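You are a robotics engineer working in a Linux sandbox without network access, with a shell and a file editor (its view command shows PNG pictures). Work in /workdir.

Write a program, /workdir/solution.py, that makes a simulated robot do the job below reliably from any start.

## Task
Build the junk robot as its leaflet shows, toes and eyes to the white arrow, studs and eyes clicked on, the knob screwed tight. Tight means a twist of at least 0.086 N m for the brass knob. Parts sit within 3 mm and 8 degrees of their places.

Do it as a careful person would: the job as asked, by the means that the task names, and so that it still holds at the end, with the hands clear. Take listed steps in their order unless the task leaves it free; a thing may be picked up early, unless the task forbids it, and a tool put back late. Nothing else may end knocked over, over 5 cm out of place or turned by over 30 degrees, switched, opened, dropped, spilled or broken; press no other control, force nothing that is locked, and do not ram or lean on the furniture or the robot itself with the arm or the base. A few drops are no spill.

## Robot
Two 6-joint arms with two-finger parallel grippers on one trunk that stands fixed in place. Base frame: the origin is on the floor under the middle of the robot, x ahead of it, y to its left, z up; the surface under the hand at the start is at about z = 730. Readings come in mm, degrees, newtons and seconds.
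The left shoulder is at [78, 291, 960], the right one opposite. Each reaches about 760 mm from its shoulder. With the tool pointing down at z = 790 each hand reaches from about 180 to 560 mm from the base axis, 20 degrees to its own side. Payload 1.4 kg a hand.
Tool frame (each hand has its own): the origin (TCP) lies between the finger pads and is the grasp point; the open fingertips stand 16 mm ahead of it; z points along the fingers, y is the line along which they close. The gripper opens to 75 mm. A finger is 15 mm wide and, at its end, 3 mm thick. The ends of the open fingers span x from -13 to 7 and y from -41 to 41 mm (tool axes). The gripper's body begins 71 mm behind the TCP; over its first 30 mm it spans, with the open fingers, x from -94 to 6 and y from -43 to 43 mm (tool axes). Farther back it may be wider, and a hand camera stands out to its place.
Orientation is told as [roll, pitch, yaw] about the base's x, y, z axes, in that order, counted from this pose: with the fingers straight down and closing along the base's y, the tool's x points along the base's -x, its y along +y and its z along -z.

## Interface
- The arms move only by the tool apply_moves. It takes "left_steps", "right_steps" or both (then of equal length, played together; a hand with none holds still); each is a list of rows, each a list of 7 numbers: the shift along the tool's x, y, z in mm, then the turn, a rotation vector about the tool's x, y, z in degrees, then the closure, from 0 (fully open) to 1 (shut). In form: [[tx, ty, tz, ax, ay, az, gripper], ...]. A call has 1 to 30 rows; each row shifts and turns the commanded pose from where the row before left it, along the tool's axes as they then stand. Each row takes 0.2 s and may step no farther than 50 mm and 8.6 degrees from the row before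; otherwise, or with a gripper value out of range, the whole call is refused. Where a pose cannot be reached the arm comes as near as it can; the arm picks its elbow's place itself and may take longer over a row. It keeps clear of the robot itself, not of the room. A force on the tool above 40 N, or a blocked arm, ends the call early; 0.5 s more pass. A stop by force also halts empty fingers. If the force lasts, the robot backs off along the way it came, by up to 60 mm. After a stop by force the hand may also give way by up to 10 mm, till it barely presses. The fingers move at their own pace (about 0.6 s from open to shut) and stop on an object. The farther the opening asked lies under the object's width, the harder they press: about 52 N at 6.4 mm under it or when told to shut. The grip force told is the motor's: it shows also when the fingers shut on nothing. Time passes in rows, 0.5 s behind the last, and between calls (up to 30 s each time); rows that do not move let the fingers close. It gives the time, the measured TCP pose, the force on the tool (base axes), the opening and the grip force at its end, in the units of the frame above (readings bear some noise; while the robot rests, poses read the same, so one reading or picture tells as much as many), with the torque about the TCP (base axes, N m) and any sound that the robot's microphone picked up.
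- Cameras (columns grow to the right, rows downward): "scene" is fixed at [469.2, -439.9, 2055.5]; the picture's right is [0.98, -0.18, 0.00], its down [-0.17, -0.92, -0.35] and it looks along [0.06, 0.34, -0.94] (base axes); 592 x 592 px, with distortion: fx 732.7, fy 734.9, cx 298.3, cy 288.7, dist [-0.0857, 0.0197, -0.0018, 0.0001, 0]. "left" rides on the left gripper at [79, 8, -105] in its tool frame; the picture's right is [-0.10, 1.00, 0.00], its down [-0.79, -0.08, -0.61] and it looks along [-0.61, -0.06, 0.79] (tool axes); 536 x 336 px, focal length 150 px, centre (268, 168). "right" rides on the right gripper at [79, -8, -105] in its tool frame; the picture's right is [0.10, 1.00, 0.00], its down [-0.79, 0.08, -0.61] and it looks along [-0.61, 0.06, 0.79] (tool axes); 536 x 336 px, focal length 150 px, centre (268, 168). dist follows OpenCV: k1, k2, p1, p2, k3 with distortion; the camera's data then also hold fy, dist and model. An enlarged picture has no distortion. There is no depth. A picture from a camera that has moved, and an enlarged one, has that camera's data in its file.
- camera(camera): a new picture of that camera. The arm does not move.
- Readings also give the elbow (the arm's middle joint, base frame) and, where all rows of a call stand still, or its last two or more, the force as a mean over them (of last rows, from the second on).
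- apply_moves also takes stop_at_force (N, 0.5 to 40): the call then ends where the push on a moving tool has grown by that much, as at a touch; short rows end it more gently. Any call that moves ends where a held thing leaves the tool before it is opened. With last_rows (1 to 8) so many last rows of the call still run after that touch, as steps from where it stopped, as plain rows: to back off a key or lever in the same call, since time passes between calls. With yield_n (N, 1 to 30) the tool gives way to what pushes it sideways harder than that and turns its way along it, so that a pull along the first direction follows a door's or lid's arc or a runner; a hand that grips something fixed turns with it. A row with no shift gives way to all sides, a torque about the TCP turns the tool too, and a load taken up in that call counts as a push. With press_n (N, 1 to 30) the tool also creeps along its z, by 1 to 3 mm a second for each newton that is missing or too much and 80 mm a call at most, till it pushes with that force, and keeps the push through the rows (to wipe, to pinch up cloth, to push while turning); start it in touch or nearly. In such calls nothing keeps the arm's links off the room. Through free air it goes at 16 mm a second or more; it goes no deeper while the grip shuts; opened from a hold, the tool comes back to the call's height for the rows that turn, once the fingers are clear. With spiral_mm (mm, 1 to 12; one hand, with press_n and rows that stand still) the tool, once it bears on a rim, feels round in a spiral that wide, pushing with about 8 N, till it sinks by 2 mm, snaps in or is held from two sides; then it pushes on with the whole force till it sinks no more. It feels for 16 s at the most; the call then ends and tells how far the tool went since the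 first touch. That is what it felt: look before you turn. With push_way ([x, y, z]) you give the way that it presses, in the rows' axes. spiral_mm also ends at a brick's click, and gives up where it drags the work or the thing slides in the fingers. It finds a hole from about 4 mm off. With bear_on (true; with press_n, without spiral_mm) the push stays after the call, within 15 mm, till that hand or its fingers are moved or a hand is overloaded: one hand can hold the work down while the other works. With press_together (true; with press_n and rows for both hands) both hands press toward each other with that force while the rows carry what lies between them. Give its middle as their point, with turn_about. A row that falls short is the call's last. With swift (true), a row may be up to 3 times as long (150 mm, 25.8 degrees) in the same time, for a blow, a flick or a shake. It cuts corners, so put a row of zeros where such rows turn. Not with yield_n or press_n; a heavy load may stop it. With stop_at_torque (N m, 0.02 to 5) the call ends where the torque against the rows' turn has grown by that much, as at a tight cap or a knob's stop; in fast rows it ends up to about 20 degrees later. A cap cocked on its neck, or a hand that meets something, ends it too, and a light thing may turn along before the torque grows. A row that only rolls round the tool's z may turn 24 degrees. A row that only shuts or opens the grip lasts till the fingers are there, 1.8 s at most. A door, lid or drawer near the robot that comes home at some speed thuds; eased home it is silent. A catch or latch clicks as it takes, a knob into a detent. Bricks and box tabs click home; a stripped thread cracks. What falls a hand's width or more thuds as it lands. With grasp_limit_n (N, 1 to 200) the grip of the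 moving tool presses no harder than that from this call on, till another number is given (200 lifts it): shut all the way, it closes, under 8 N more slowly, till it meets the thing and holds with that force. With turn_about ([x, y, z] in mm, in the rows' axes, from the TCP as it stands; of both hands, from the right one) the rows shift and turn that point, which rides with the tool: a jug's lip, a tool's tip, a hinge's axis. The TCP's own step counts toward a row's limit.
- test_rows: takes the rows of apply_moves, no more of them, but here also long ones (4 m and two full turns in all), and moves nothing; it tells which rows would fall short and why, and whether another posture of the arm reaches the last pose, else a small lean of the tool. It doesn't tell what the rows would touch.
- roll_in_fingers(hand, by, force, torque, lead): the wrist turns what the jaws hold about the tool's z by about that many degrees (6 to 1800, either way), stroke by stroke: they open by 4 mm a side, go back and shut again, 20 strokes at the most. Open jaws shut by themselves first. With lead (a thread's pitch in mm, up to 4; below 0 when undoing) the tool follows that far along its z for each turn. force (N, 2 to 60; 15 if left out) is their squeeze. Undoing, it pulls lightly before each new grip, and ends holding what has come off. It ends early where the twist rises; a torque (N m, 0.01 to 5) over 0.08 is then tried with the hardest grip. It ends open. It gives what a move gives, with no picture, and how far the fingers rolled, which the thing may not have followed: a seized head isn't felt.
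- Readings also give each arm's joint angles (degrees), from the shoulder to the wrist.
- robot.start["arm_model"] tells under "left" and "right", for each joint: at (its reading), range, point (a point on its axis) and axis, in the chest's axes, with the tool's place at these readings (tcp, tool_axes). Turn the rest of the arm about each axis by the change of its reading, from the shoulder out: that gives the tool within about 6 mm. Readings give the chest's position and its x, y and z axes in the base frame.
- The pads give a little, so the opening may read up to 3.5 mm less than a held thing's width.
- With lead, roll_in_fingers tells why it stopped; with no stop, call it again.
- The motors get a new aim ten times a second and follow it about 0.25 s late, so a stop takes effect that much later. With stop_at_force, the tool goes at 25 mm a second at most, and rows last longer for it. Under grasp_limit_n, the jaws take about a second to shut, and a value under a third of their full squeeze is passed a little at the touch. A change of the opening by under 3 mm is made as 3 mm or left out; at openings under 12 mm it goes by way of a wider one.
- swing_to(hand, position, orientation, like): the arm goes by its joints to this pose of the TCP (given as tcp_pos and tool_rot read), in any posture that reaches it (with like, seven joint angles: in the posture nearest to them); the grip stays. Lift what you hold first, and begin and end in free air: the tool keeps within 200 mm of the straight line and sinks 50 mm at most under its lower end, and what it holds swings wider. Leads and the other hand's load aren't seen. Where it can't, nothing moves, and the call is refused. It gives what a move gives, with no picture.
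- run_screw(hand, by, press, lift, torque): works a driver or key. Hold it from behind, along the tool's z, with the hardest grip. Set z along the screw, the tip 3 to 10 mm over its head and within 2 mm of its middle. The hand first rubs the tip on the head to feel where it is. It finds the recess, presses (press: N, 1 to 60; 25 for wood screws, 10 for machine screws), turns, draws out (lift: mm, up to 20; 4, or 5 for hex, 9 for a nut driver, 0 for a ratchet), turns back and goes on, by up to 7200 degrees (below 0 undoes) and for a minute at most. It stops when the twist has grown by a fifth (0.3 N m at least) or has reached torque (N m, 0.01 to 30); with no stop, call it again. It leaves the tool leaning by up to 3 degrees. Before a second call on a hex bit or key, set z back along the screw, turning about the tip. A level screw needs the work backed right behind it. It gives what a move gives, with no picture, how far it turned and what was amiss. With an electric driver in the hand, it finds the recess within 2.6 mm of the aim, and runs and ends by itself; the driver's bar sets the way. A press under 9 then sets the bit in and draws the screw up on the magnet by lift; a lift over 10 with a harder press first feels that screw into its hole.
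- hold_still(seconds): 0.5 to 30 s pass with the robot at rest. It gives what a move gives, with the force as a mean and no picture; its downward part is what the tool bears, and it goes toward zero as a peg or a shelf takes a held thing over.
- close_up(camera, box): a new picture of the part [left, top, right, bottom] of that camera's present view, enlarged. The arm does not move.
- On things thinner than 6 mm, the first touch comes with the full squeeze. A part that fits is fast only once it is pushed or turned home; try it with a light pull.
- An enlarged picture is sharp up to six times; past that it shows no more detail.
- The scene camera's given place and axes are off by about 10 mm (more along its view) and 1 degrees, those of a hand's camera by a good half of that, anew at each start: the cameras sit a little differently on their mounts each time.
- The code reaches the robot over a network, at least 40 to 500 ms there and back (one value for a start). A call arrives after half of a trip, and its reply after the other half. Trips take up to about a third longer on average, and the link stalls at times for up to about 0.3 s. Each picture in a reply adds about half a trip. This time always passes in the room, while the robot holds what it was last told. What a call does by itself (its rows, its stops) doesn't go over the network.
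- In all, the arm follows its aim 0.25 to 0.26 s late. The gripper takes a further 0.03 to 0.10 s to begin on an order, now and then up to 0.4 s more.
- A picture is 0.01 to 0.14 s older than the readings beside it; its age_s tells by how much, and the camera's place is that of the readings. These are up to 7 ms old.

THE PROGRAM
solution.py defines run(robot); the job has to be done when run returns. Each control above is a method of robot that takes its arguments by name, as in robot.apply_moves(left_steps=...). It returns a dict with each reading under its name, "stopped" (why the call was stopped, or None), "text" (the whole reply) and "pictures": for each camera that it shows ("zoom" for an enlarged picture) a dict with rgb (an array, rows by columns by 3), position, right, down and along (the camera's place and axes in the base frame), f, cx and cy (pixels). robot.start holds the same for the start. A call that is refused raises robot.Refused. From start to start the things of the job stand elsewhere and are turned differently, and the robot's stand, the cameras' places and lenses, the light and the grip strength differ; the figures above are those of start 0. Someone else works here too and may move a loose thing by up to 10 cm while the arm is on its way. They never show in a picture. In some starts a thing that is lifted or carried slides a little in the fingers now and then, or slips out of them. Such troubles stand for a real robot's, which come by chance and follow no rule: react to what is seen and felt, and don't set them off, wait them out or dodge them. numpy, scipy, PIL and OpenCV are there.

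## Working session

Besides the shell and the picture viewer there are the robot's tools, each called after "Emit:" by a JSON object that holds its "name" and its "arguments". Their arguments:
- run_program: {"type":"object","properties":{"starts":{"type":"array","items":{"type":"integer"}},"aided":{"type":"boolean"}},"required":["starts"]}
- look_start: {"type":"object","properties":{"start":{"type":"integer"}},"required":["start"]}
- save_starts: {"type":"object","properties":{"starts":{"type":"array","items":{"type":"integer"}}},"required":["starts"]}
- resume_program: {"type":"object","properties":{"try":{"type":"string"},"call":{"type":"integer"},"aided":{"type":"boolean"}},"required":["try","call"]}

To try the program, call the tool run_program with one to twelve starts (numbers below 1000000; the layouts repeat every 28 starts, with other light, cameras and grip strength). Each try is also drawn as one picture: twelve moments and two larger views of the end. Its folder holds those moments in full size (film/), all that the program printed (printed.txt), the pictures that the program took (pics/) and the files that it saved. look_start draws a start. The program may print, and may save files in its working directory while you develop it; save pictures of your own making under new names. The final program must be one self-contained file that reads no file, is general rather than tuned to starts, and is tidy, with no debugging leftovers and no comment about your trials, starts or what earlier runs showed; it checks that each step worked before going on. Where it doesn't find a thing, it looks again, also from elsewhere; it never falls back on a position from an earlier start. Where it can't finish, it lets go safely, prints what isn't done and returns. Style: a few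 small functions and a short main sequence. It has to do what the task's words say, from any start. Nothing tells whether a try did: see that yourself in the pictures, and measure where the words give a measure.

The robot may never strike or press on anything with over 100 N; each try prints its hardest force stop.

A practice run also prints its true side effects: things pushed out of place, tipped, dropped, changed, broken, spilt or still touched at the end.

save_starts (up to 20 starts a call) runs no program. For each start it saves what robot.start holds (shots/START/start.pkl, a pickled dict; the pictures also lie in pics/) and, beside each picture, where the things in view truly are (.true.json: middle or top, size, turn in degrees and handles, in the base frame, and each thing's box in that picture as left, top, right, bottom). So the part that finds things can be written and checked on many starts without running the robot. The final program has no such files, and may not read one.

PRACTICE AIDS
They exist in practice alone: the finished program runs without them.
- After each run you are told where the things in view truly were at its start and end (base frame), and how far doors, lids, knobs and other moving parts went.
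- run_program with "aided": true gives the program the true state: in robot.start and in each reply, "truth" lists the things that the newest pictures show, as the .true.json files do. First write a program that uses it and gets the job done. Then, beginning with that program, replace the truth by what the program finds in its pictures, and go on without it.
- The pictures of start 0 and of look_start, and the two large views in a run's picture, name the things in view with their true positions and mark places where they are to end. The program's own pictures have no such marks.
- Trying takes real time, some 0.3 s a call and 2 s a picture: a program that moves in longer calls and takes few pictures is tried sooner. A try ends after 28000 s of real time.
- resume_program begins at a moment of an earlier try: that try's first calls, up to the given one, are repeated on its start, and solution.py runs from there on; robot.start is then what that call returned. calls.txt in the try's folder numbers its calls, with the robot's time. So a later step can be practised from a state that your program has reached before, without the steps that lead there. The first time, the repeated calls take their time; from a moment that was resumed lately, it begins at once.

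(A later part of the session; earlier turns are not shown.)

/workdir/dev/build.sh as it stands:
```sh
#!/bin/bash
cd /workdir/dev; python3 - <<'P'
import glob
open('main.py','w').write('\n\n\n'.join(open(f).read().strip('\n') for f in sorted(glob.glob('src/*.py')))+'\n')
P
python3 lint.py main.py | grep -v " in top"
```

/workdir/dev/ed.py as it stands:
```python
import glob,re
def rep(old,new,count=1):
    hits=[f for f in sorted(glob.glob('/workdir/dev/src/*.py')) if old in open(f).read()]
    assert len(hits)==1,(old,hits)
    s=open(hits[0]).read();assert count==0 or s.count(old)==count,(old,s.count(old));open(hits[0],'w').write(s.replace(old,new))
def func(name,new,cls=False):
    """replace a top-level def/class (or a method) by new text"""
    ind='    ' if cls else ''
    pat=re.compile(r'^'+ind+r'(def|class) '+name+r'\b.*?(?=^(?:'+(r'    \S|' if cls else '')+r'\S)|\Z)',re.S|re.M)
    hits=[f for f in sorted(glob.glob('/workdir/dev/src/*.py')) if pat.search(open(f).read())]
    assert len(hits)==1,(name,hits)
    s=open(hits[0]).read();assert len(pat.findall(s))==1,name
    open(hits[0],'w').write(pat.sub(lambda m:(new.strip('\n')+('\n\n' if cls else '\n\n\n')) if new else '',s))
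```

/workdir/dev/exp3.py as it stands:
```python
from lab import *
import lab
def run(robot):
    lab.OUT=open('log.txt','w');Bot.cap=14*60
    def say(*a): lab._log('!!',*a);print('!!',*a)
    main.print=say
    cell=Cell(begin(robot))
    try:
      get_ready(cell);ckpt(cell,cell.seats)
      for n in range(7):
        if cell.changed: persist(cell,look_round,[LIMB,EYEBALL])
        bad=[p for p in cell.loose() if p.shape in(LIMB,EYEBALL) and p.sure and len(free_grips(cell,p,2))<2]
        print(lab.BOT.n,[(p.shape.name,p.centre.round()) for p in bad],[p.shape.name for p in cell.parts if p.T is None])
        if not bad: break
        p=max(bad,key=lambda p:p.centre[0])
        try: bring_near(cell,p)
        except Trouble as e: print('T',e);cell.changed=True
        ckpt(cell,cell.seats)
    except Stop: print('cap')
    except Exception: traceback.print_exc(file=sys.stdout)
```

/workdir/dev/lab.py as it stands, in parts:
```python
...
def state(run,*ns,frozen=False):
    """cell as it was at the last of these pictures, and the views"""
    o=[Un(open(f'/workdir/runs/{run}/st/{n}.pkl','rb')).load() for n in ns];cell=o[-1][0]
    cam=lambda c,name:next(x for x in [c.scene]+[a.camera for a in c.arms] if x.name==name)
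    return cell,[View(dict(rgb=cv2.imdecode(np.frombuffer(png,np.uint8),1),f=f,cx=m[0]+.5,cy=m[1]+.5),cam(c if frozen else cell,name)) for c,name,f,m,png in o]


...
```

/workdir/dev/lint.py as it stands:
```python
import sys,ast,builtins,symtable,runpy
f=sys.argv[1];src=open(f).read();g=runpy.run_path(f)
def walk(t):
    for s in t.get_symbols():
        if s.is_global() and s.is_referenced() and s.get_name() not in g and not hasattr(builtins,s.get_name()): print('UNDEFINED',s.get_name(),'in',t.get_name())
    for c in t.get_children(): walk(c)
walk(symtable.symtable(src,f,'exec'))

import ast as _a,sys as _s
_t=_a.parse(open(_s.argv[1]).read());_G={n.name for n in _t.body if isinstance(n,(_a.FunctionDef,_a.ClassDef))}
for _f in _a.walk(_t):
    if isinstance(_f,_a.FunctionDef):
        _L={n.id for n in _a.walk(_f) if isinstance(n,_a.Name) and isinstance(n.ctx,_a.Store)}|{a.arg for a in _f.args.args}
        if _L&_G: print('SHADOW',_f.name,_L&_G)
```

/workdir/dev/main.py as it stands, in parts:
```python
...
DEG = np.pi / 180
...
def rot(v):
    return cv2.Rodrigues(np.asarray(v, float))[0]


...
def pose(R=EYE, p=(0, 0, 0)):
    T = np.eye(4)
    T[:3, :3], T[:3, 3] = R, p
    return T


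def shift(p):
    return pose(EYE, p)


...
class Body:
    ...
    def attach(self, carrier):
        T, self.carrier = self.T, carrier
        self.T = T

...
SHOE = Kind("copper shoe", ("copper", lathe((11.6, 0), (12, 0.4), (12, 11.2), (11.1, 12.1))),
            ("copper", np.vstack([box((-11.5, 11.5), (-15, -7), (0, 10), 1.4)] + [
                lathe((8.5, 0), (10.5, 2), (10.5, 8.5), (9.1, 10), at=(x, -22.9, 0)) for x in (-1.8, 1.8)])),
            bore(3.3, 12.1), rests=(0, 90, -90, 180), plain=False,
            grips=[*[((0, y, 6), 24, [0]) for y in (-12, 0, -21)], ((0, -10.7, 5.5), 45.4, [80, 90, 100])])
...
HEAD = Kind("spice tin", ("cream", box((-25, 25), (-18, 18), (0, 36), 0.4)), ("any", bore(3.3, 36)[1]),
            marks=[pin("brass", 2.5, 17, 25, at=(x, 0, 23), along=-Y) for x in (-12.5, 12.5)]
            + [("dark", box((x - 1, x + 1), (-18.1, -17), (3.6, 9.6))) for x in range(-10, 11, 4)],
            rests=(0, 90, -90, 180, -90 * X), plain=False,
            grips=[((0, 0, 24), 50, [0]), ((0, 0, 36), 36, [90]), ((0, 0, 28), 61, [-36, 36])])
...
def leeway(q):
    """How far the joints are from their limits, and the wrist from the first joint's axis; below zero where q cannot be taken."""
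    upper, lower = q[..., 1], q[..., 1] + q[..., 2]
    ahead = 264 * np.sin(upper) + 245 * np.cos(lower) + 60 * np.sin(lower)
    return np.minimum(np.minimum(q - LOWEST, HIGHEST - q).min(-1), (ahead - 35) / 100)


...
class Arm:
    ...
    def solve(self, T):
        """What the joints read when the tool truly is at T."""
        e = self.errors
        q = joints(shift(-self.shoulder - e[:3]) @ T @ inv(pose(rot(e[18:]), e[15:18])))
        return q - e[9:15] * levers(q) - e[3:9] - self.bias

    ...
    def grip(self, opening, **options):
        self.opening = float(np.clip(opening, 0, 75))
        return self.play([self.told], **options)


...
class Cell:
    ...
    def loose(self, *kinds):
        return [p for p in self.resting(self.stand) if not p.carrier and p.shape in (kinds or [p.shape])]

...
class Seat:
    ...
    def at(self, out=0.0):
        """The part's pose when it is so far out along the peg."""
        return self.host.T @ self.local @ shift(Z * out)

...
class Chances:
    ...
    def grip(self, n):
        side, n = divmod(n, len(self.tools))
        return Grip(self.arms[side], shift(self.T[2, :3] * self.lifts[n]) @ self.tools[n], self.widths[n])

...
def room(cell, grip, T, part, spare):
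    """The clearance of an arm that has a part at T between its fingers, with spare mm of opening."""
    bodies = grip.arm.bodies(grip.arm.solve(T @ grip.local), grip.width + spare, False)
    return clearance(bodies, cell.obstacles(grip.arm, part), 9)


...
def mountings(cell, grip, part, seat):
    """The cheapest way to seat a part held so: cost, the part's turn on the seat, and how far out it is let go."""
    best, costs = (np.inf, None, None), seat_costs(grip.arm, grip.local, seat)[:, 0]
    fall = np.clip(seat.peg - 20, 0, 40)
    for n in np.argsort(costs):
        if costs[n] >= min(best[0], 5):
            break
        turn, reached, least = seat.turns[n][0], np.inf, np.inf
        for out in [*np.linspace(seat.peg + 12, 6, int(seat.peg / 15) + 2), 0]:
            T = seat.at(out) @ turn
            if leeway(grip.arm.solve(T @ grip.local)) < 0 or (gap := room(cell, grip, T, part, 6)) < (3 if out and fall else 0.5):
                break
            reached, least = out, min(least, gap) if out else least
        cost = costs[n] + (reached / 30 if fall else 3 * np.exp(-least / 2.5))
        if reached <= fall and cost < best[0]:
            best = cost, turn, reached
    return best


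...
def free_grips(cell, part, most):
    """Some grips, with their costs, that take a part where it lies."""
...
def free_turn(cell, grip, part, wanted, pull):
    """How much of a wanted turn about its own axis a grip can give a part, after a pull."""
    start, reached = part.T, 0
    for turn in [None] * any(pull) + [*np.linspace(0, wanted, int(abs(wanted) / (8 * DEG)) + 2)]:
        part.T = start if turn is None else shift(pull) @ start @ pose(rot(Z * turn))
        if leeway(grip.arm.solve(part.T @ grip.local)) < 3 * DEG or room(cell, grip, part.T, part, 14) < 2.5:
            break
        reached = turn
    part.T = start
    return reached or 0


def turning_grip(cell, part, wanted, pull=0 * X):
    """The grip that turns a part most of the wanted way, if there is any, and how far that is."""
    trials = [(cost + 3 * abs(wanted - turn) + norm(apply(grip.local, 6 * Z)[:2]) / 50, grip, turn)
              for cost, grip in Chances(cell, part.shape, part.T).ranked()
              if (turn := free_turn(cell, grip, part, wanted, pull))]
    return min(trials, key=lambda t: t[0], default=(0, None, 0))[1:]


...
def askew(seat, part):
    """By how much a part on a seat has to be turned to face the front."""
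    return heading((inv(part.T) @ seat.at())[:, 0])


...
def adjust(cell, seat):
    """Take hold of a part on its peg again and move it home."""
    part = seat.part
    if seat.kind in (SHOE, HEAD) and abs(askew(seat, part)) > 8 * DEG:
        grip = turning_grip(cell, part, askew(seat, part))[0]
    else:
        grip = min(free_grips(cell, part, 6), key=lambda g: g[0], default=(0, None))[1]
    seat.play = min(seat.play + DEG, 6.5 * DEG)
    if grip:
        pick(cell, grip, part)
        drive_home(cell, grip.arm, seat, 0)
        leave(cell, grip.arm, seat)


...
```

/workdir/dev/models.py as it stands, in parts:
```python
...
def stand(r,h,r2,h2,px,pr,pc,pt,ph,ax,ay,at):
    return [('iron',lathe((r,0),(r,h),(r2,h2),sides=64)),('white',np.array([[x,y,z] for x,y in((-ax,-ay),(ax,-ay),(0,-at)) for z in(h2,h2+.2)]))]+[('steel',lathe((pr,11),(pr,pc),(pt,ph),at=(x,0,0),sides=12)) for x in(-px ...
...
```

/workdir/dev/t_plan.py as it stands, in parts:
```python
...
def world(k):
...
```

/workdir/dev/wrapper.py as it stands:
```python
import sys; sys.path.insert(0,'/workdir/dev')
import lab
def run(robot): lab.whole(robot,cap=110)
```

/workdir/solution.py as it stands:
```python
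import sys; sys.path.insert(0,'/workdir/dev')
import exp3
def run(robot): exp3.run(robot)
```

```bash
cd /workdir/dev; cat src/7_cell.py; cat t_shoe.py
```

```text
# ---------------------------------------------------------------- the workplace

OPEN = 16.0
FIRM = 200
TIGHT = 0.086
HOME = 1.8


class Part(Body):
    """One of the things of the job; it is sure once the pictures leave no doubt about how it lies."""

    def __init__(self, kind):
        super().__init__(kind, None)
        self.regrips, self.doubts, self.sure = 0, 0, False


class Cell:
    """The robot and what it knows of the things around it."""

    def __init__(self, robot):
        self.scene, self.arms = Camera(robot, "scene"), []
        self.parts = [Part(k) for k in (STAND, SHOE, SHOE, REEL, REEL, CHINA, CHINA, TIN, STUD, STUD, COG, LIMB, LIMB,
                                        COLLAR, HEAD, EYEBALL, EYEBALL, DOME, BLUE, KNOB)]
        self.stand, self.tin, self.head = (next(p for p in self.parts if p.shape is k) for k in (STAND, TIN, HEAD))
        self.arms += [Arm(robot, side, self.arms) for side in ("left", "right")]
        self.board, self.easel, self.site, self.fixed = None, None, None, []
        self.seats, self.phantoms, self.changed, self.patience = leaflet(self), [], False, 30

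    def other(self, arm):
        return self.arms[arm is self.arms[0]]

    def resting(self, *but):
        return [p for p in self.parts if p.T is not None and p not in but and all(p is not a.held for a in self.arms)]

    def built(self, *but):
        return [p for p in self.resting(*but) if p.rides(self.stand)]

    def loose(self, *kinds):
        return [p for p in self.resting(self.stand) if not p.carrier and p.shape in (kinds or [p.shape])]

    def obstacles(self, arm, *but):
        return [arm.trunk] + self.fixed + self.resting(*but)

    def screens(self):
        """All that may hide something from a camera."""
        bodies = [p for p in self.parts if p.T is not None] + [self.board, self.arms[0].trunk]
        for arm in self.arms:
            for body in arm.whole(laden=False):
                body.attach(arm.camera)
                bodies.append(body)
        return bodies


def margins(arm, q, obstacles):
    """An arm's clearance from things and, apart from that, from the robot itself with its wide berth."""
    gaps, wide = clearances(arm.bodies(q), obstacles, 15).min(0), np.array([b.berth > 15 for b in obstacles])
    return np.array([gaps[~wide].min(), gaps[wide].min()])


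def way_is_free(arm, a, b, obstacles, slack):
    """Whether the straight way between two postures keeps clear; near its ends, slack will do."""
    length = abs(b - a) @ [450, 400, 350, 240, 170, 130]
    for t in RANDOM.permutation(np.linspace(0, 1, int(length / 28) + 3)[1:-1]):
        wanted = np.minimum(slack[0] + t * length / 15, slack[1] + (1 - t) * length / 15).clip(max=14)
        if (margins(arm, a + t * (b - a), obstacles) < wanted).any():
            return False
    return True


def escape(arm, q, obstacles, legs=3):
    """Postures on a way from q out into the open, in a few straight legs."""
    def gaps_at(posture):
        return clearances(arm.bodies(posture), obstacles, OPEN)

    def want(gaps):
        return OPEN - gaps[:, ~wide].min() + max(8 - gaps[:, wide].min(), 0) / 2

    T, wide, start = arm.tool(q), np.array([b.berth > 15 for b in obstacles]), gaps_at(q)
    back, trials = -T[:3, 2], [(want(start) + 2, [q])]
    along = (T @ arm.hold)[:3, 2] if arm.held else T[:3, 0] * np.sign(T[2, 0])
    aside = unit(np.cross(Z, T[:3, 3] - arm.shoulder))
    ways = [back, Z, back + Z, back * [1, 1, 0.1], along, along + back, back - along, aside, -aside, X, X + Z]
    for way in unit(np.array(ways)) if legs and want(start) > 0 else ():
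        path, gaps, least, harm = [q], start, start, 0
        while want(gaps) > 0 and len(path) < 14 and harm + 0.3 * len(path) < min(cost for cost, _ in trials):
            path = path + [arm.solve(shift(way * 10 * len(path)) @ T)]
            if leeway(path[-1]) < min(leeway(q), -DEG):
                break
            gaps = gaps_at(path[-1])
            least = np.minimum(least, gaps)
            harm = 5 * (np.minimum(start, np.where(wide, 2, 8)) - least).max(initial=0)
            trials += [(want(gaps) + 0.3 * len(path) + harm, path)] * int(want(gaps) < want(start))
    path = min(trials, key=lambda t: t[0])[1]
    return path + escape(arm, path[-1], obstacles, legs - 1)[1:] if len(path) > 1 else path


def step_aside(arm, q, attempt):
    """A posture near q: at first one straight above it, later also one drawn in or shifted at random."""
    choice = RANDOM.integers(3) * (attempt > 7)
    if choice == 1:
        tucked = np.r_[q[0], RANDOM.uniform([-60, -10, 0], [0, 40, 60]) * DEG, q[4:] * RANDOM.uniform(0.5, 1)]
        return q + RANDOM.uniform(0.1, 1) * (tucked - q)
    way = RANDOM.normal(0, 45, 3) if choice else Z * RANDOM.uniform(20, min(50 + 25 * attempt, 240))
    return arm.solve(shift(way) @ arm.tool(q))


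def route(arm, start, goal, obstacles):
    """Joint waypoints from one posture to another around the obstacles, or None. Ways grow from both ends until they meet."""
    def branch(path):
        return path, margins(arm, path[-1], obstacles) - 2

    def joins(a, b):
        return way_is_free(arm, a[0][-1], b[0][-1], obstacles, (a[1], b[1]))

    trees = [branch([start])], [branch([goal])]
    if joins(trees[0][0], trees[1][0]):
        return [goal]
    for attempt in range(500):
        own, other = trees[attempt % 2], trees[1 - attempt % 2]
        parent = own[RANDOM.integers(len(own)) * (attempt > 20)]
        new = branch(parent[0] + [step_aside(arm, parent[0][-1], attempt)])
        if leeway(new[0][-1]) > 0 and (new[1] >= np.minimum(12, parent[1])).all() and joins(parent, new):
            own.append(new)
            for partner in other[:1] + other[1:][-2:]:
                if joins(new, partner):
                    return (new[0] + partner[0][::-1])[::1 - attempt % 2 * 2][1:]
    return None


def move(cell, arm, goal):
    """Take an arm to a posture, round all that is in its way."""
    if goal is arm.q:
        return
    other, way = cell.other(arm).whole(), None
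    obstacles = cell.obstacles(arm) + other
    if clearance(arm.whole(goal), other) > -15:
        out, home = escape(arm, arm.q, obstacles), escape(arm, goal, obstacles)[::-1]
        way = route(arm, out[-1], home[0], obstacles)
    if way is None:
        raise Blocked(f"no free way for the {arm.side} arm")
    arm.bias = arm.bias * np.exp(-(norm(goal - arm.q) / 0.5) ** 2)
    for leg, pace in ((out[1:], 10), (way, 25 if arm.held else 33), (home[1:], 10)):
        if leg:
            arm.glide(leg, pace)


def travel(cell, arm, goal):
    """Take an arm to a posture; the other arm makes room where it has to."""
    try:
        move(cell, arm, goal)
    except Blocked:
        move(cell, cell.other(arm), folded(cell, cell.other(arm)))
        move(cell, arm, goal)


def set_fingers(cell, arm, opening):
    """Open or shut the empty fingers, in a place where they meet nothing on their way."""
    for attempt in range(200 * (abs(opening - arm.opening) > 1)):
        q, obstacles = step_aside(arm, arm.q, attempt) if attempt else arm.q, cell.obstacles(arm)
        sweep = [finger for gap in np.linspace(arm.gap, opening, 6) for finger in fingers(arm.tool(q), gap)]
        if clearance(sweep, obstacles[1:]) > 10 and (not attempt or leeway(q) > 0 and clearance(arm.bodies(q), obstacles) > 10):
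            travel(cell, arm, q)
            return arm.grip(opening)
    if abs(opening - arm.opening) > 1:
        raise Blocked(f"no room for the {arm.side} fingers")


def folded(cell, arm):
    """The posture in which an arm is at its side, out of the scene camera's view of the board."""
    postures = [np.array([swing * arm.sign, -25, 25, 70, 0, 0]) * DEG for swing in range(75, 0, -15)]
    return next((q for q in postures if clearance(arm.bodies(q), [arm.trunk] + cell.fixed) > 10), postures[-1])


def park(cell, *arms):
    for arm in arms or cell.arms:
        if abs(folded(cell, arm) - arm.q).max() > 3 * DEG:
            travel(cell, arm, folded(cell, arm))


def aiming(arm, target, distance, bearing, lean, dip=0.0):
    """The posture whose camera looks at a target from a distance, the tool leaning toward a bearing."""
    R = rot(Z * bearing) @ rot(-Y * lean) @ DOWN
    sight = R @ rot(Y * dip) @ arm.mount[:3, 2]
    return arm.solve(pose(R, target - distance * sight - R @ arm.mount[:3, 3]))


def measure_mount(arm):
    """Find where a hand's camera truly sits, from its pictures of the fingers."""
    def attempt(_):
        return [fit([view], pair, {lens: doubt * spread(1, 0.09)}, [Body(HAND, shift(Z * 2))], reaches).min()
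                for (view, pair), doubt, reaches in zip(shots, (6, 2), ((70, 20, 8, 3), (20, 8, 4, 3)))][-1]

    lens, shots = Body(None, arm.mount), []
    lens.gain = arm.camera.gain
    for opening in (25, 70):
        arm.grip(opening)
        shots.append((arm.camera.view(apply(arm.T, [0, 0, 4]), 36), fingers(np.eye(4), arm.gap)))
        shots[-1][0].camera = lens
    keep_best([lens], attempt, range(5))
    arm.mount = lens.T
    arm.refresh()


def learn_errors(arm):
    """Fit the arm's error model to the places where its camera was found."""
    scale = np.r_[25, 25, 3, [3 * DEG] * 6, np.array([0.01, 2, 3, 6, 6, 0.01]) * DEG, spread(1, 0.4)]

    def misses(x):
        return np.array([twist(arm.links(q, x * scale)[-1] @ arm.mount, T) / spread(1, 0.23) for q, T in arm.sightings])

    x = arm.errors / scale
    for _ in range(4):
        now = misses(x)
        trust = 1 / np.sqrt(1 + (norm(now) / max(2 * np.median(norm(now)), 3)) ** 4)[:, None]
        J = np.array([((misses(x + 1e-3 * e) - now) * trust).ravel() / 1e-3 for e in np.eye(len(x))])
        x = x - np.linalg.solve(J @ J.T + np.eye(len(x)), J @ (now * trust).ravel() + x)
    arm.errors, arm.bias = x * scale, np.zeros(6)
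    arm.refresh()


def calibrate(cell, arm):
    """Look at the board from many sides and learn how the arm's readings are off."""
    def sighting(doubt):
        reach, free = int(view.f * doubt / 60) + 7, {arm.camera: doubt * spread(1, 0.17)}
        return np.sort(fit([view], marks, free, cell.screens(), (reach, reach // 3, 4, 3)))[-6:].mean()

    marks, wanted = [cell.board] + cell.resting(), 12
    park(cell, cell.other(arm))
    for _ in range(2000):
        known = len(arm.sightings)
        target = apply(cell.board.T, RANDOM.uniform([-130, -80, 0], [130, 80, 0]))
        bearing = heading(target - arm.shoulder) + (known > 1) * RANDOM.uniform(0.2, 1.3) * (-1) ** (known // 3)
        q = aiming(arm, target, RANDOM.uniform(220, 420), bearing, RANDOM.uniform(-15, 25 + 40 * (known > 2)) * DEG,
                   RANDOM.uniform(15, 35) * DEG)
        berth = 70 if known < 3 else 35
        if leeway(q) < 2 * DEG or clearance(arm.bodies(q), cell.obstacles(arm), berth) < berth:
            continue
        travel(cell, arm, q)
        view = arm.camera.view(target, 170)
        if known < 2:
            balance(cell, view)
        if keep_best([arm.camera], sighting, [16 if known == 0 else 6 if known < 4 else 3] * 4, 0.6) > 0.5:
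            arm.sightings.append((arm.q, arm.camera.T))
            learn_errors(arm)
            arm.trunk.T = about(arm.shoulder, Z * arm.errors[3] / 2) @ shift(arm.errors[:3])
        if len(arm.sightings) == wanted:
            log(arm.errors[:3], arm.errors[3:15] / DEG, arm.errors[15:18], arm.errors[18:] / DEG)
            return
    raise Trouble(f"the {arm.side} camera does not find the board")


def snap(*a):
    pass


def log(*a):
    print(*[np.round(x, 2) if isinstance(x, (float, np.ndarray)) else x for x in a], flush=True)
from t_plan import *
G={'old':[((0,-12,6),24,[0]),((0,0,6),24,[-15,15]),((0,-10.7,5.5),45.4,[80,90,100])],'new':[((0,-12,6),24,[0]),((0,0,6),24,[0]),((0,-10.7,5.5),45.4,[80,90,100])]}
SHOE.grips=G[sys.argv[1]]
for k in (0,4,5,9,12,17,19,22,23):
  for yaw in (0,45,95,150):
    cell=world(k);cell.stand.T=cell.stand.T@pose(rot(Z*yaw*DEG));o=[]
    for s in cell.seats[:2]:
        LOG.clear();p,g,T=next_move(cell,s);o.append(f'{LOG[-1][1]:.1f}'+'*'*(T is not None));p.T=s.at();p.attach(s.host)
    print(*o,end=' | ')
  print(k,flush=True)
```

```bash
cd /workdir/dev; grep -n "seat \|!!" ../runs/036_start172/log.txt | cut -c1-150 | head -30; cat > t_.py <<'E'
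from t_plan import *
import glob
def ft(th,sp):
  def free_turn(cell, grip, part, wanted, pull):
    start, reached = part.T, 0
    for turn in [None] * any(pull) + [*np.linspace(0, wanted, int(abs(wanted) / (8 * DEG)) + 2)]:
        part.T = start if turn is None else shift(pull) @ start @ pose(rot(Z * turn))
        if leeway(grip.arm.solve(part.T @ grip.local)) < 3 * DEG or room(cell, grip, part.T, part, sp) < th:
            break
        reached = turn
    part.T = start
    return reached or 0
  return free_turn
for k in (0,4,5,9,12,17,19,22):
  for yaw in (0,45,95,150):
    cell=world(k);cell.stand.T=cell.stand.T@pose(rot(Z*yaw*DEG));o=[]
    for s in cell.seats[:2]:
        p=cell.loose(SHOE)[0];p.T=s.at();p.attach(s.host)
        for a in(-10,10):
            p.T=s.at()@pose(rot(Z*a*DEG));r=''
            for th,sp in((2.5,14),(1,12)):
                main.free_turn=ft(th,sp);g,t=turning_grip(cell,p,-a*DEG);r+='-' if g is None else '+' if g.width==24 else 'L'
            o.append(r)
        p.T=s.at()
    print(*o,end=' | ')
  print(k,flush=True)
E
timeout 500 python3 t_.py
```

```text
58:#169 ==== seat 0 copper shoe
82:#230   seat 0.54 [-0.12 -0.27 -0.42] [-0.16  0.02 -9.03]
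83:#236   seat 0.57 [-0.15 -0.12 -0.41] [-0.04 -0.05 -9.12]
84:#242   seat 0.55 [-0.13 -0.1  -0.44] [ 0.13 -0.04 -9.16]
85:#248   seat 0.51 [-0.11 -0.09 -0.45] [ 0.42 -0.12 -8.95]
86:#248 !! Trying again: the copper shoe is not home
87:#271   seat 0.49 [-0.18 -0.11 -0.43] [ 0.31 -0.33 -8.57]
88:#275   seat 0.48 [-0.2  -0.11 -0.43] [ 0.32 -0.22 -8.29]
89:#279   seat 0.48 [-0.2  -0.14 -0.44] [ 0.29 -0.34 -8.37]
90:#283   seat 0.51 [-0.22 -0.1  -0.45] [ 0.26 -0.42 -8.42]
91:#283 !! Trying again: the copper shoe is not home
92:#305   seat 0.49 [-0.13 -0.2  -0.37] [-0.3   0.28 -9.13]
93:#310   seat 0.43 [-0.12 -0.17 -0.41] [ 0.07  0.12 -9.55]
94:#315   seat 0.46 [-0.07 -0.19 -0.39] [-0.02 -0.08 -9.49]
95:#321   seat 0.52 [-0.09 -0.12 -0.41] [ 0.06  0.31 -9.45]
96:#321 !! Trying again: the copper shoe is not home
97:#340   seat 0.51 [-0.1  -0.12 -0.4 ] [-0.01  0.12 -9.19]
98:#346   seat 0.52 [-0.21 -0.36 -0.33] [-0.48  0.24 -8.88]
99:#352   seat 0.55 [-0.11 -0.04 -0.49] [ 0.32 -0.13 -9.02]
100:#358   seat 0.49 [-0.17 -0.16 -0.43] [-0.08 -0.14 -8.82]
101:#358 !! Trying again: the copper shoe is not home
102:#377   seat 0.5 [-0.26 -0.1  -0.53] [ 0.51 -0.14 -9.03]
103:#383   seat 0.5 [-0.29 -0.08 -0.53] [ 0.28  0.09 -8.99]
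104:#389   seat 0.52 [-0.11 -0.3  -0.44] [ 0.32 -0.72 -8.92]
105:#395   seat 0.56 [-0.07 -0.21 -0.46] [ 0.25 -0.57 -9.32]
106:#395 !! Trying again: the copper shoe is not home
107:#416   seat 0.49 [-0.15 -0.17 -0.39] [ 0.05 -0.19 -8.34]
108:#421   seat 0.54 [-0.16 -0.18 -0.42] [ 0.01 -0.08 -8.95]
109:#425   seat 0.54 [-0.15 -0.15 -0.43] [ 0.01 -0.06 -8.97]
110:#429   seat 0.53 [-0.15 -0.17 -0.39] [ 0.09 -0.07 -8.99]
-L -L -- -- | -+ -+ -- -+ | -- -+ -+ -- | -+ -- -L -+ | 0
-- -+ -+ -+ | -- -- -L -+ | -- -+ -+ -+ | -+ -- -- -+ | 4
-+ -- -+ -+ | -+ -L -- -+ | -+ -+ -+ -+ | -+ -- -+ -+ | 5
-+ -- -- -+ | -+ -L -+ -+ | -+ -+ -- -+ | -+ -+ -L -+ | 9
-+ -+ -+ -+ | -+ -L -+ -+ | -+ -+ -+ -+ | -+ -+ -+ -+ | 12
-+ -- -- -+ | -+ -L -- -- | -L -L -- -- | -+ -+ -- -- | 17
-+ -+ -+ -+ | -L -+ -L -+ | -L -+ -+ -+ | -+ -+ -- -+ | 19
-+ -+ -+ -+ | -+ -L -- -+ | -+ -+ -- -+ | -+ -- -+ -+ | 22
```

```bash
cd /workdir/runs; for r in 036_start* 034_start*; do echo -n "$r: "; awk '/==== seat 2 /{exit} /==== seat/{printf "| "} /take copper/{printf "%s %s ", $5,$7} /mounting/{printf "rel%.0f ", $4} /  gap/{printf "w%s ", $4} /  seat [0-9]/{gsub(/\]/,"");printf "(%s) ", $NF}' $r/log.txt | cut -c1-250; echo; done; sed -n 58,82p 036_start172/log.txt | cut -c1-170
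```

```text
036_start169: | left 30.0 w24.0 rel21 (-0.96) | left 7.5 left -135.0 w45.4 left 60.0 w45.4 right 0.0 w24.0 left -15.0 w24.0 rel21 (-0.45) 

036_start170: | left 15.0 w45.4 rel21 (0.71) | right 0.0 w24.0 left -15.0 w24.0 rel0 (2.07) 

036_start171: | right 45.0 right 45.0 w24.0 rel0 (-0.51) | right 45.0 w24.0 rel0 (0.07) 

036_start172: | left 15.0 w45.4 rel21 (-9.03) (-9.12) (-9.16) (-8.95) (-8.57) (-8.29) (-8.37) (-8.42) (-9.13) (-9.55) (-9.49) (-9.45) (-9.19) (-8.88) (-9.02) (-8.82) (-9.03) (-8.99) (-8.92) (-9.32) (-8.34) (-8.95) (-8.97) (-8.99) (-9.67) (-8.81) (-9.26) (-9.56) (-

036_start173: | left -22.5 w24.0 rel0 (-1.14) | left 30.0 w24.0 rel21 (-1.16) 

036_start176: | right 37.5 w24.0 rel0 (-0.43) | right 0.0 w24.0 left -15.0 w24.0 rel0 (1.47) 

036_start177: | right 0.0 w24.0 left -15.0 w24.0 rel21 (2.) | left -52.5 w24.0 left -22.5 w24.0 rel0 (-0.7) 

036_start183: | right 45.0 w24.0 rel0 (-1.04) | left 15.0 w24.0 rel21 (-0.32) 

036_start184: | left 0.0 w45.4 rel21 left 0.0 w24.0 left 30.0 w24.0 rel0 right 37.5 w24.0 rel0 right 30.0 w45.4 rel0 left 45.0 w24.0 left 0.0 w24.0 rel35 right 30.0 

036_start191: | right 45.0 w45.4 rel35 (3.96) | right 30.0 w24.0 left 30.0 w24.0 rel0 (1.09) 

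034_start147: | left 30.0 w45.4 rel6 (0.36) | left 0.0 w45.4 left 22.5 w24.0 rel21 (0.14) 

034_start150: | right 30.0 w24.0 rel0 (0.1) | left 52.5 left 60.0 w24.0 rel21 (0.2) 

034_start151: | right 22.5 w24.0 left 22.5 w24.0 rel21 (0.34) | left 52.5 left 52.5 left 75.0 w45.4 left 22.5 w24.0 rel21 (0.41) 

034_start153: | left 22.5 w24.0 rel21 (-1.75) | left 22.5 w24.0 rel21 (0.07) 

034_start159: | left 22.5 w24.0 rel0 (0.4) | left -15.0 w45.4 rel21 (1.29) 

034_start163: | left 45.0 w24.0 rel0 left 15.0 w24.0 rel21 (0.12) | right 30.0 w24.0 left 22.5 w24.0 rel21 (0.73) 

034_start164: | left 0.0 w45.4 rel21 (-3.38) | right 52.5 w24.0 left 22.5 w24.0 rel21 (0.04) 

034_start165: | left 45.0 w24.0 rel0 (9.32) w24.0 (17.37) w24.0 (14.55) w24.0 (15.88) w24.0 (15.63) w24.0 (16.64) w24.0 (16.9) w24.0 (15.11) w24.0 (15.17) w24.0 (32.97) w24.0 (16.51) w24.0 (34.79) w24.0 (16.4) w24.0 (33.49) w24.0 (16.17) w24.0 (32.89) w24.0 (14.9)

034_start166: | left -7.5 w24.0 rel0 left -22.5 w24.0 rel0 (1.24) | left -7.5 right -15.0 w45.4 right 37.5 w24.0 rel0 (0.31) 

034_start167: | left 22.5 w24.0 right 30.0 w24.0 rel0 (-0.29) | right 30.0 w24.0 rel0 (0.18) 

#169 ==== seat 0 copper shoe
#171   plan 1.33
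#171 take copper shoe left lean 15.0 [443.35  37.41 748.15]
#175   sees 0.7 0.77 [ 0.05 -0.17 -0.    0.   -0.   -0.39]
#175   marks [5.74 1.23]
#177   sees 0.69 0.74 [-0.58 -0.61  0.    0.    0.   -0.08]
#177   marks [11.65 -4.51]
#181   trim 3 [-0.28 -0.51  0.67]
#182   gap 44.9 45.4 [-0.1  0.6 -0.8]
#184   hold 0.64 [ 1.55 -0.34 -0.67  0.23  0.92 -0.13]
#184   mounting 1.16 20.7
#190   hold 0.68 [ 0.03  0.06 -0.11 -0.53 -0.46 -0.73]
#194   work 0.58 [ 2.96  1.51 12.44] [-0.46  0.68  0.  ] [ 0.7  0.2 -0.4]
#202   trim 8 [-0.17 -0.2  -1.21]
#204   work 0.56 [-2.43  2.73 12.81] [ 0.63 -0.27  0.  ] [-0.4 -0.1  0.6]
#208   trim 4 [-0.63  0.47 -1.13]
#210   work 0.56 [-1.52  3.93 12.97] [ 0.26 -0.3   0.  ] [ 0.2 -0.3 -0.3]
#211   trim 1 [-0.41 -0.19 -0.81]
#213   work 0.57 [-1.96  3.52 12.94] [ 0.38 -0.32  0.  ] [-0.6 -1.1 -0.6]
#213   trim 0 [-0.48  0.08 -1.03]
#216   work 0.59 [ 0.07 -0.44 -4.04] [0.63 1.91 0.  ] [ 0.1 -0.1 -1.4]
#219   work 0.58 [  0.42   0.03 -24.91] [-0.18  0.13 -0.  ] [ 0.8 -0.5 -0.5]
#222   work 0.56 [ -0.21  -0.03 -59.04] [-0.67  0.21 -0.  ] [-0.2  0.3 -0.5]
#222   trim 0 [  0.09  -0.38 -23.38]
#230   seat 0.54 [-0.12 -0.27 -0.42] [-0.16  0.02 -9.03]
```

```bash
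cd /workdir/dev; cat > e_.py <<'E'
from ed import *
rep('''    start, reached = part.T, 0
    for turn in [None]''','''    start, reached, (spare, least) = part.T, 0, (12, 1) if part.shape is SHOE else (14, 2.5)
    for turn in [None]''')
rep('room(cell, grip, part.T, part, 14) < 2.5:','room(cell, grip, part.T, part, spare) < least:')
rep('''    fall = np.clip(seat.peg - 20, 0, 40)
''','''    fall = np.clip(seat.peg - 20, 0, 40)
    costs += seat.kind is SHOE and grip.width > 40  # held by its ends, a shoe turns as it is let go
''')
rep('''    part = seat.part
    if seat.kind in (SHOE, HEAD) and abs(askew(seat, part)) > 8 * DEG:
        grip = turning_grip(cell, part, askew(seat, part))[0]
    else:
        grip = min(free_grips(cell, part, 6), key=lambda g: g[0], default=(0, None))[1]
''','''    part, turn = seat.part, askew(seat, seat.part) * (seat.kind in (SHOE, HEAD))
    grip = turning_grip(cell, part, turn)[0] if abs(turn) > 8 * DEG else None
    grip = grip or min(free_grips(cell, part, 6), key=lambda g: g[0], default=(0, None))[1]
''')
E
python3 e_.py; bash build.sh; cat > t_.py <<'E'
from t_plan import *
cell,v=state('036_start172',236);s=cell.seats[0];p=s.part;p.T=s.at()@pose(rot(Z*-9*DEG))
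g,t=turning_grip(cell,p,askew(s,p));print(g and (g.arm.side,g.width),t/DEG,len(free_grips(cell,p,6)))
E
python3 t_.py; (timeout 500 python3 smoke.py 0 0 9 2>&1 | tail -3) & (timeout 500 python3 smoke.py 14 12 27 2>&1 | tail -3); wait
```

```text
('left', np.float64(24.0)) 9.000000000000021 6
#420   seat 0.73 [0. 0. 0.] [0. 0. 0.]
274
smoke ok
#593   seat 0.65 [0. 0. 0.] [0. 0. 0.]
297
smoke ok
```

```bash
cd /workdir/dev; cp -r src src_040; sed -i 's/cap=110/cap=150/' wrapper.py; cp wrapper.py ../solution.py; cat ../solution.py; df -h /workdir | tail -1; du -sh ../runs
```

```text
import sys; sys.path.insert(0,'/workdir/dev')
import lab
def run(robot): lab.whole(robot,cap=150)
/dev/vda        252G   21G   62G  25% /
19G	../runs
```

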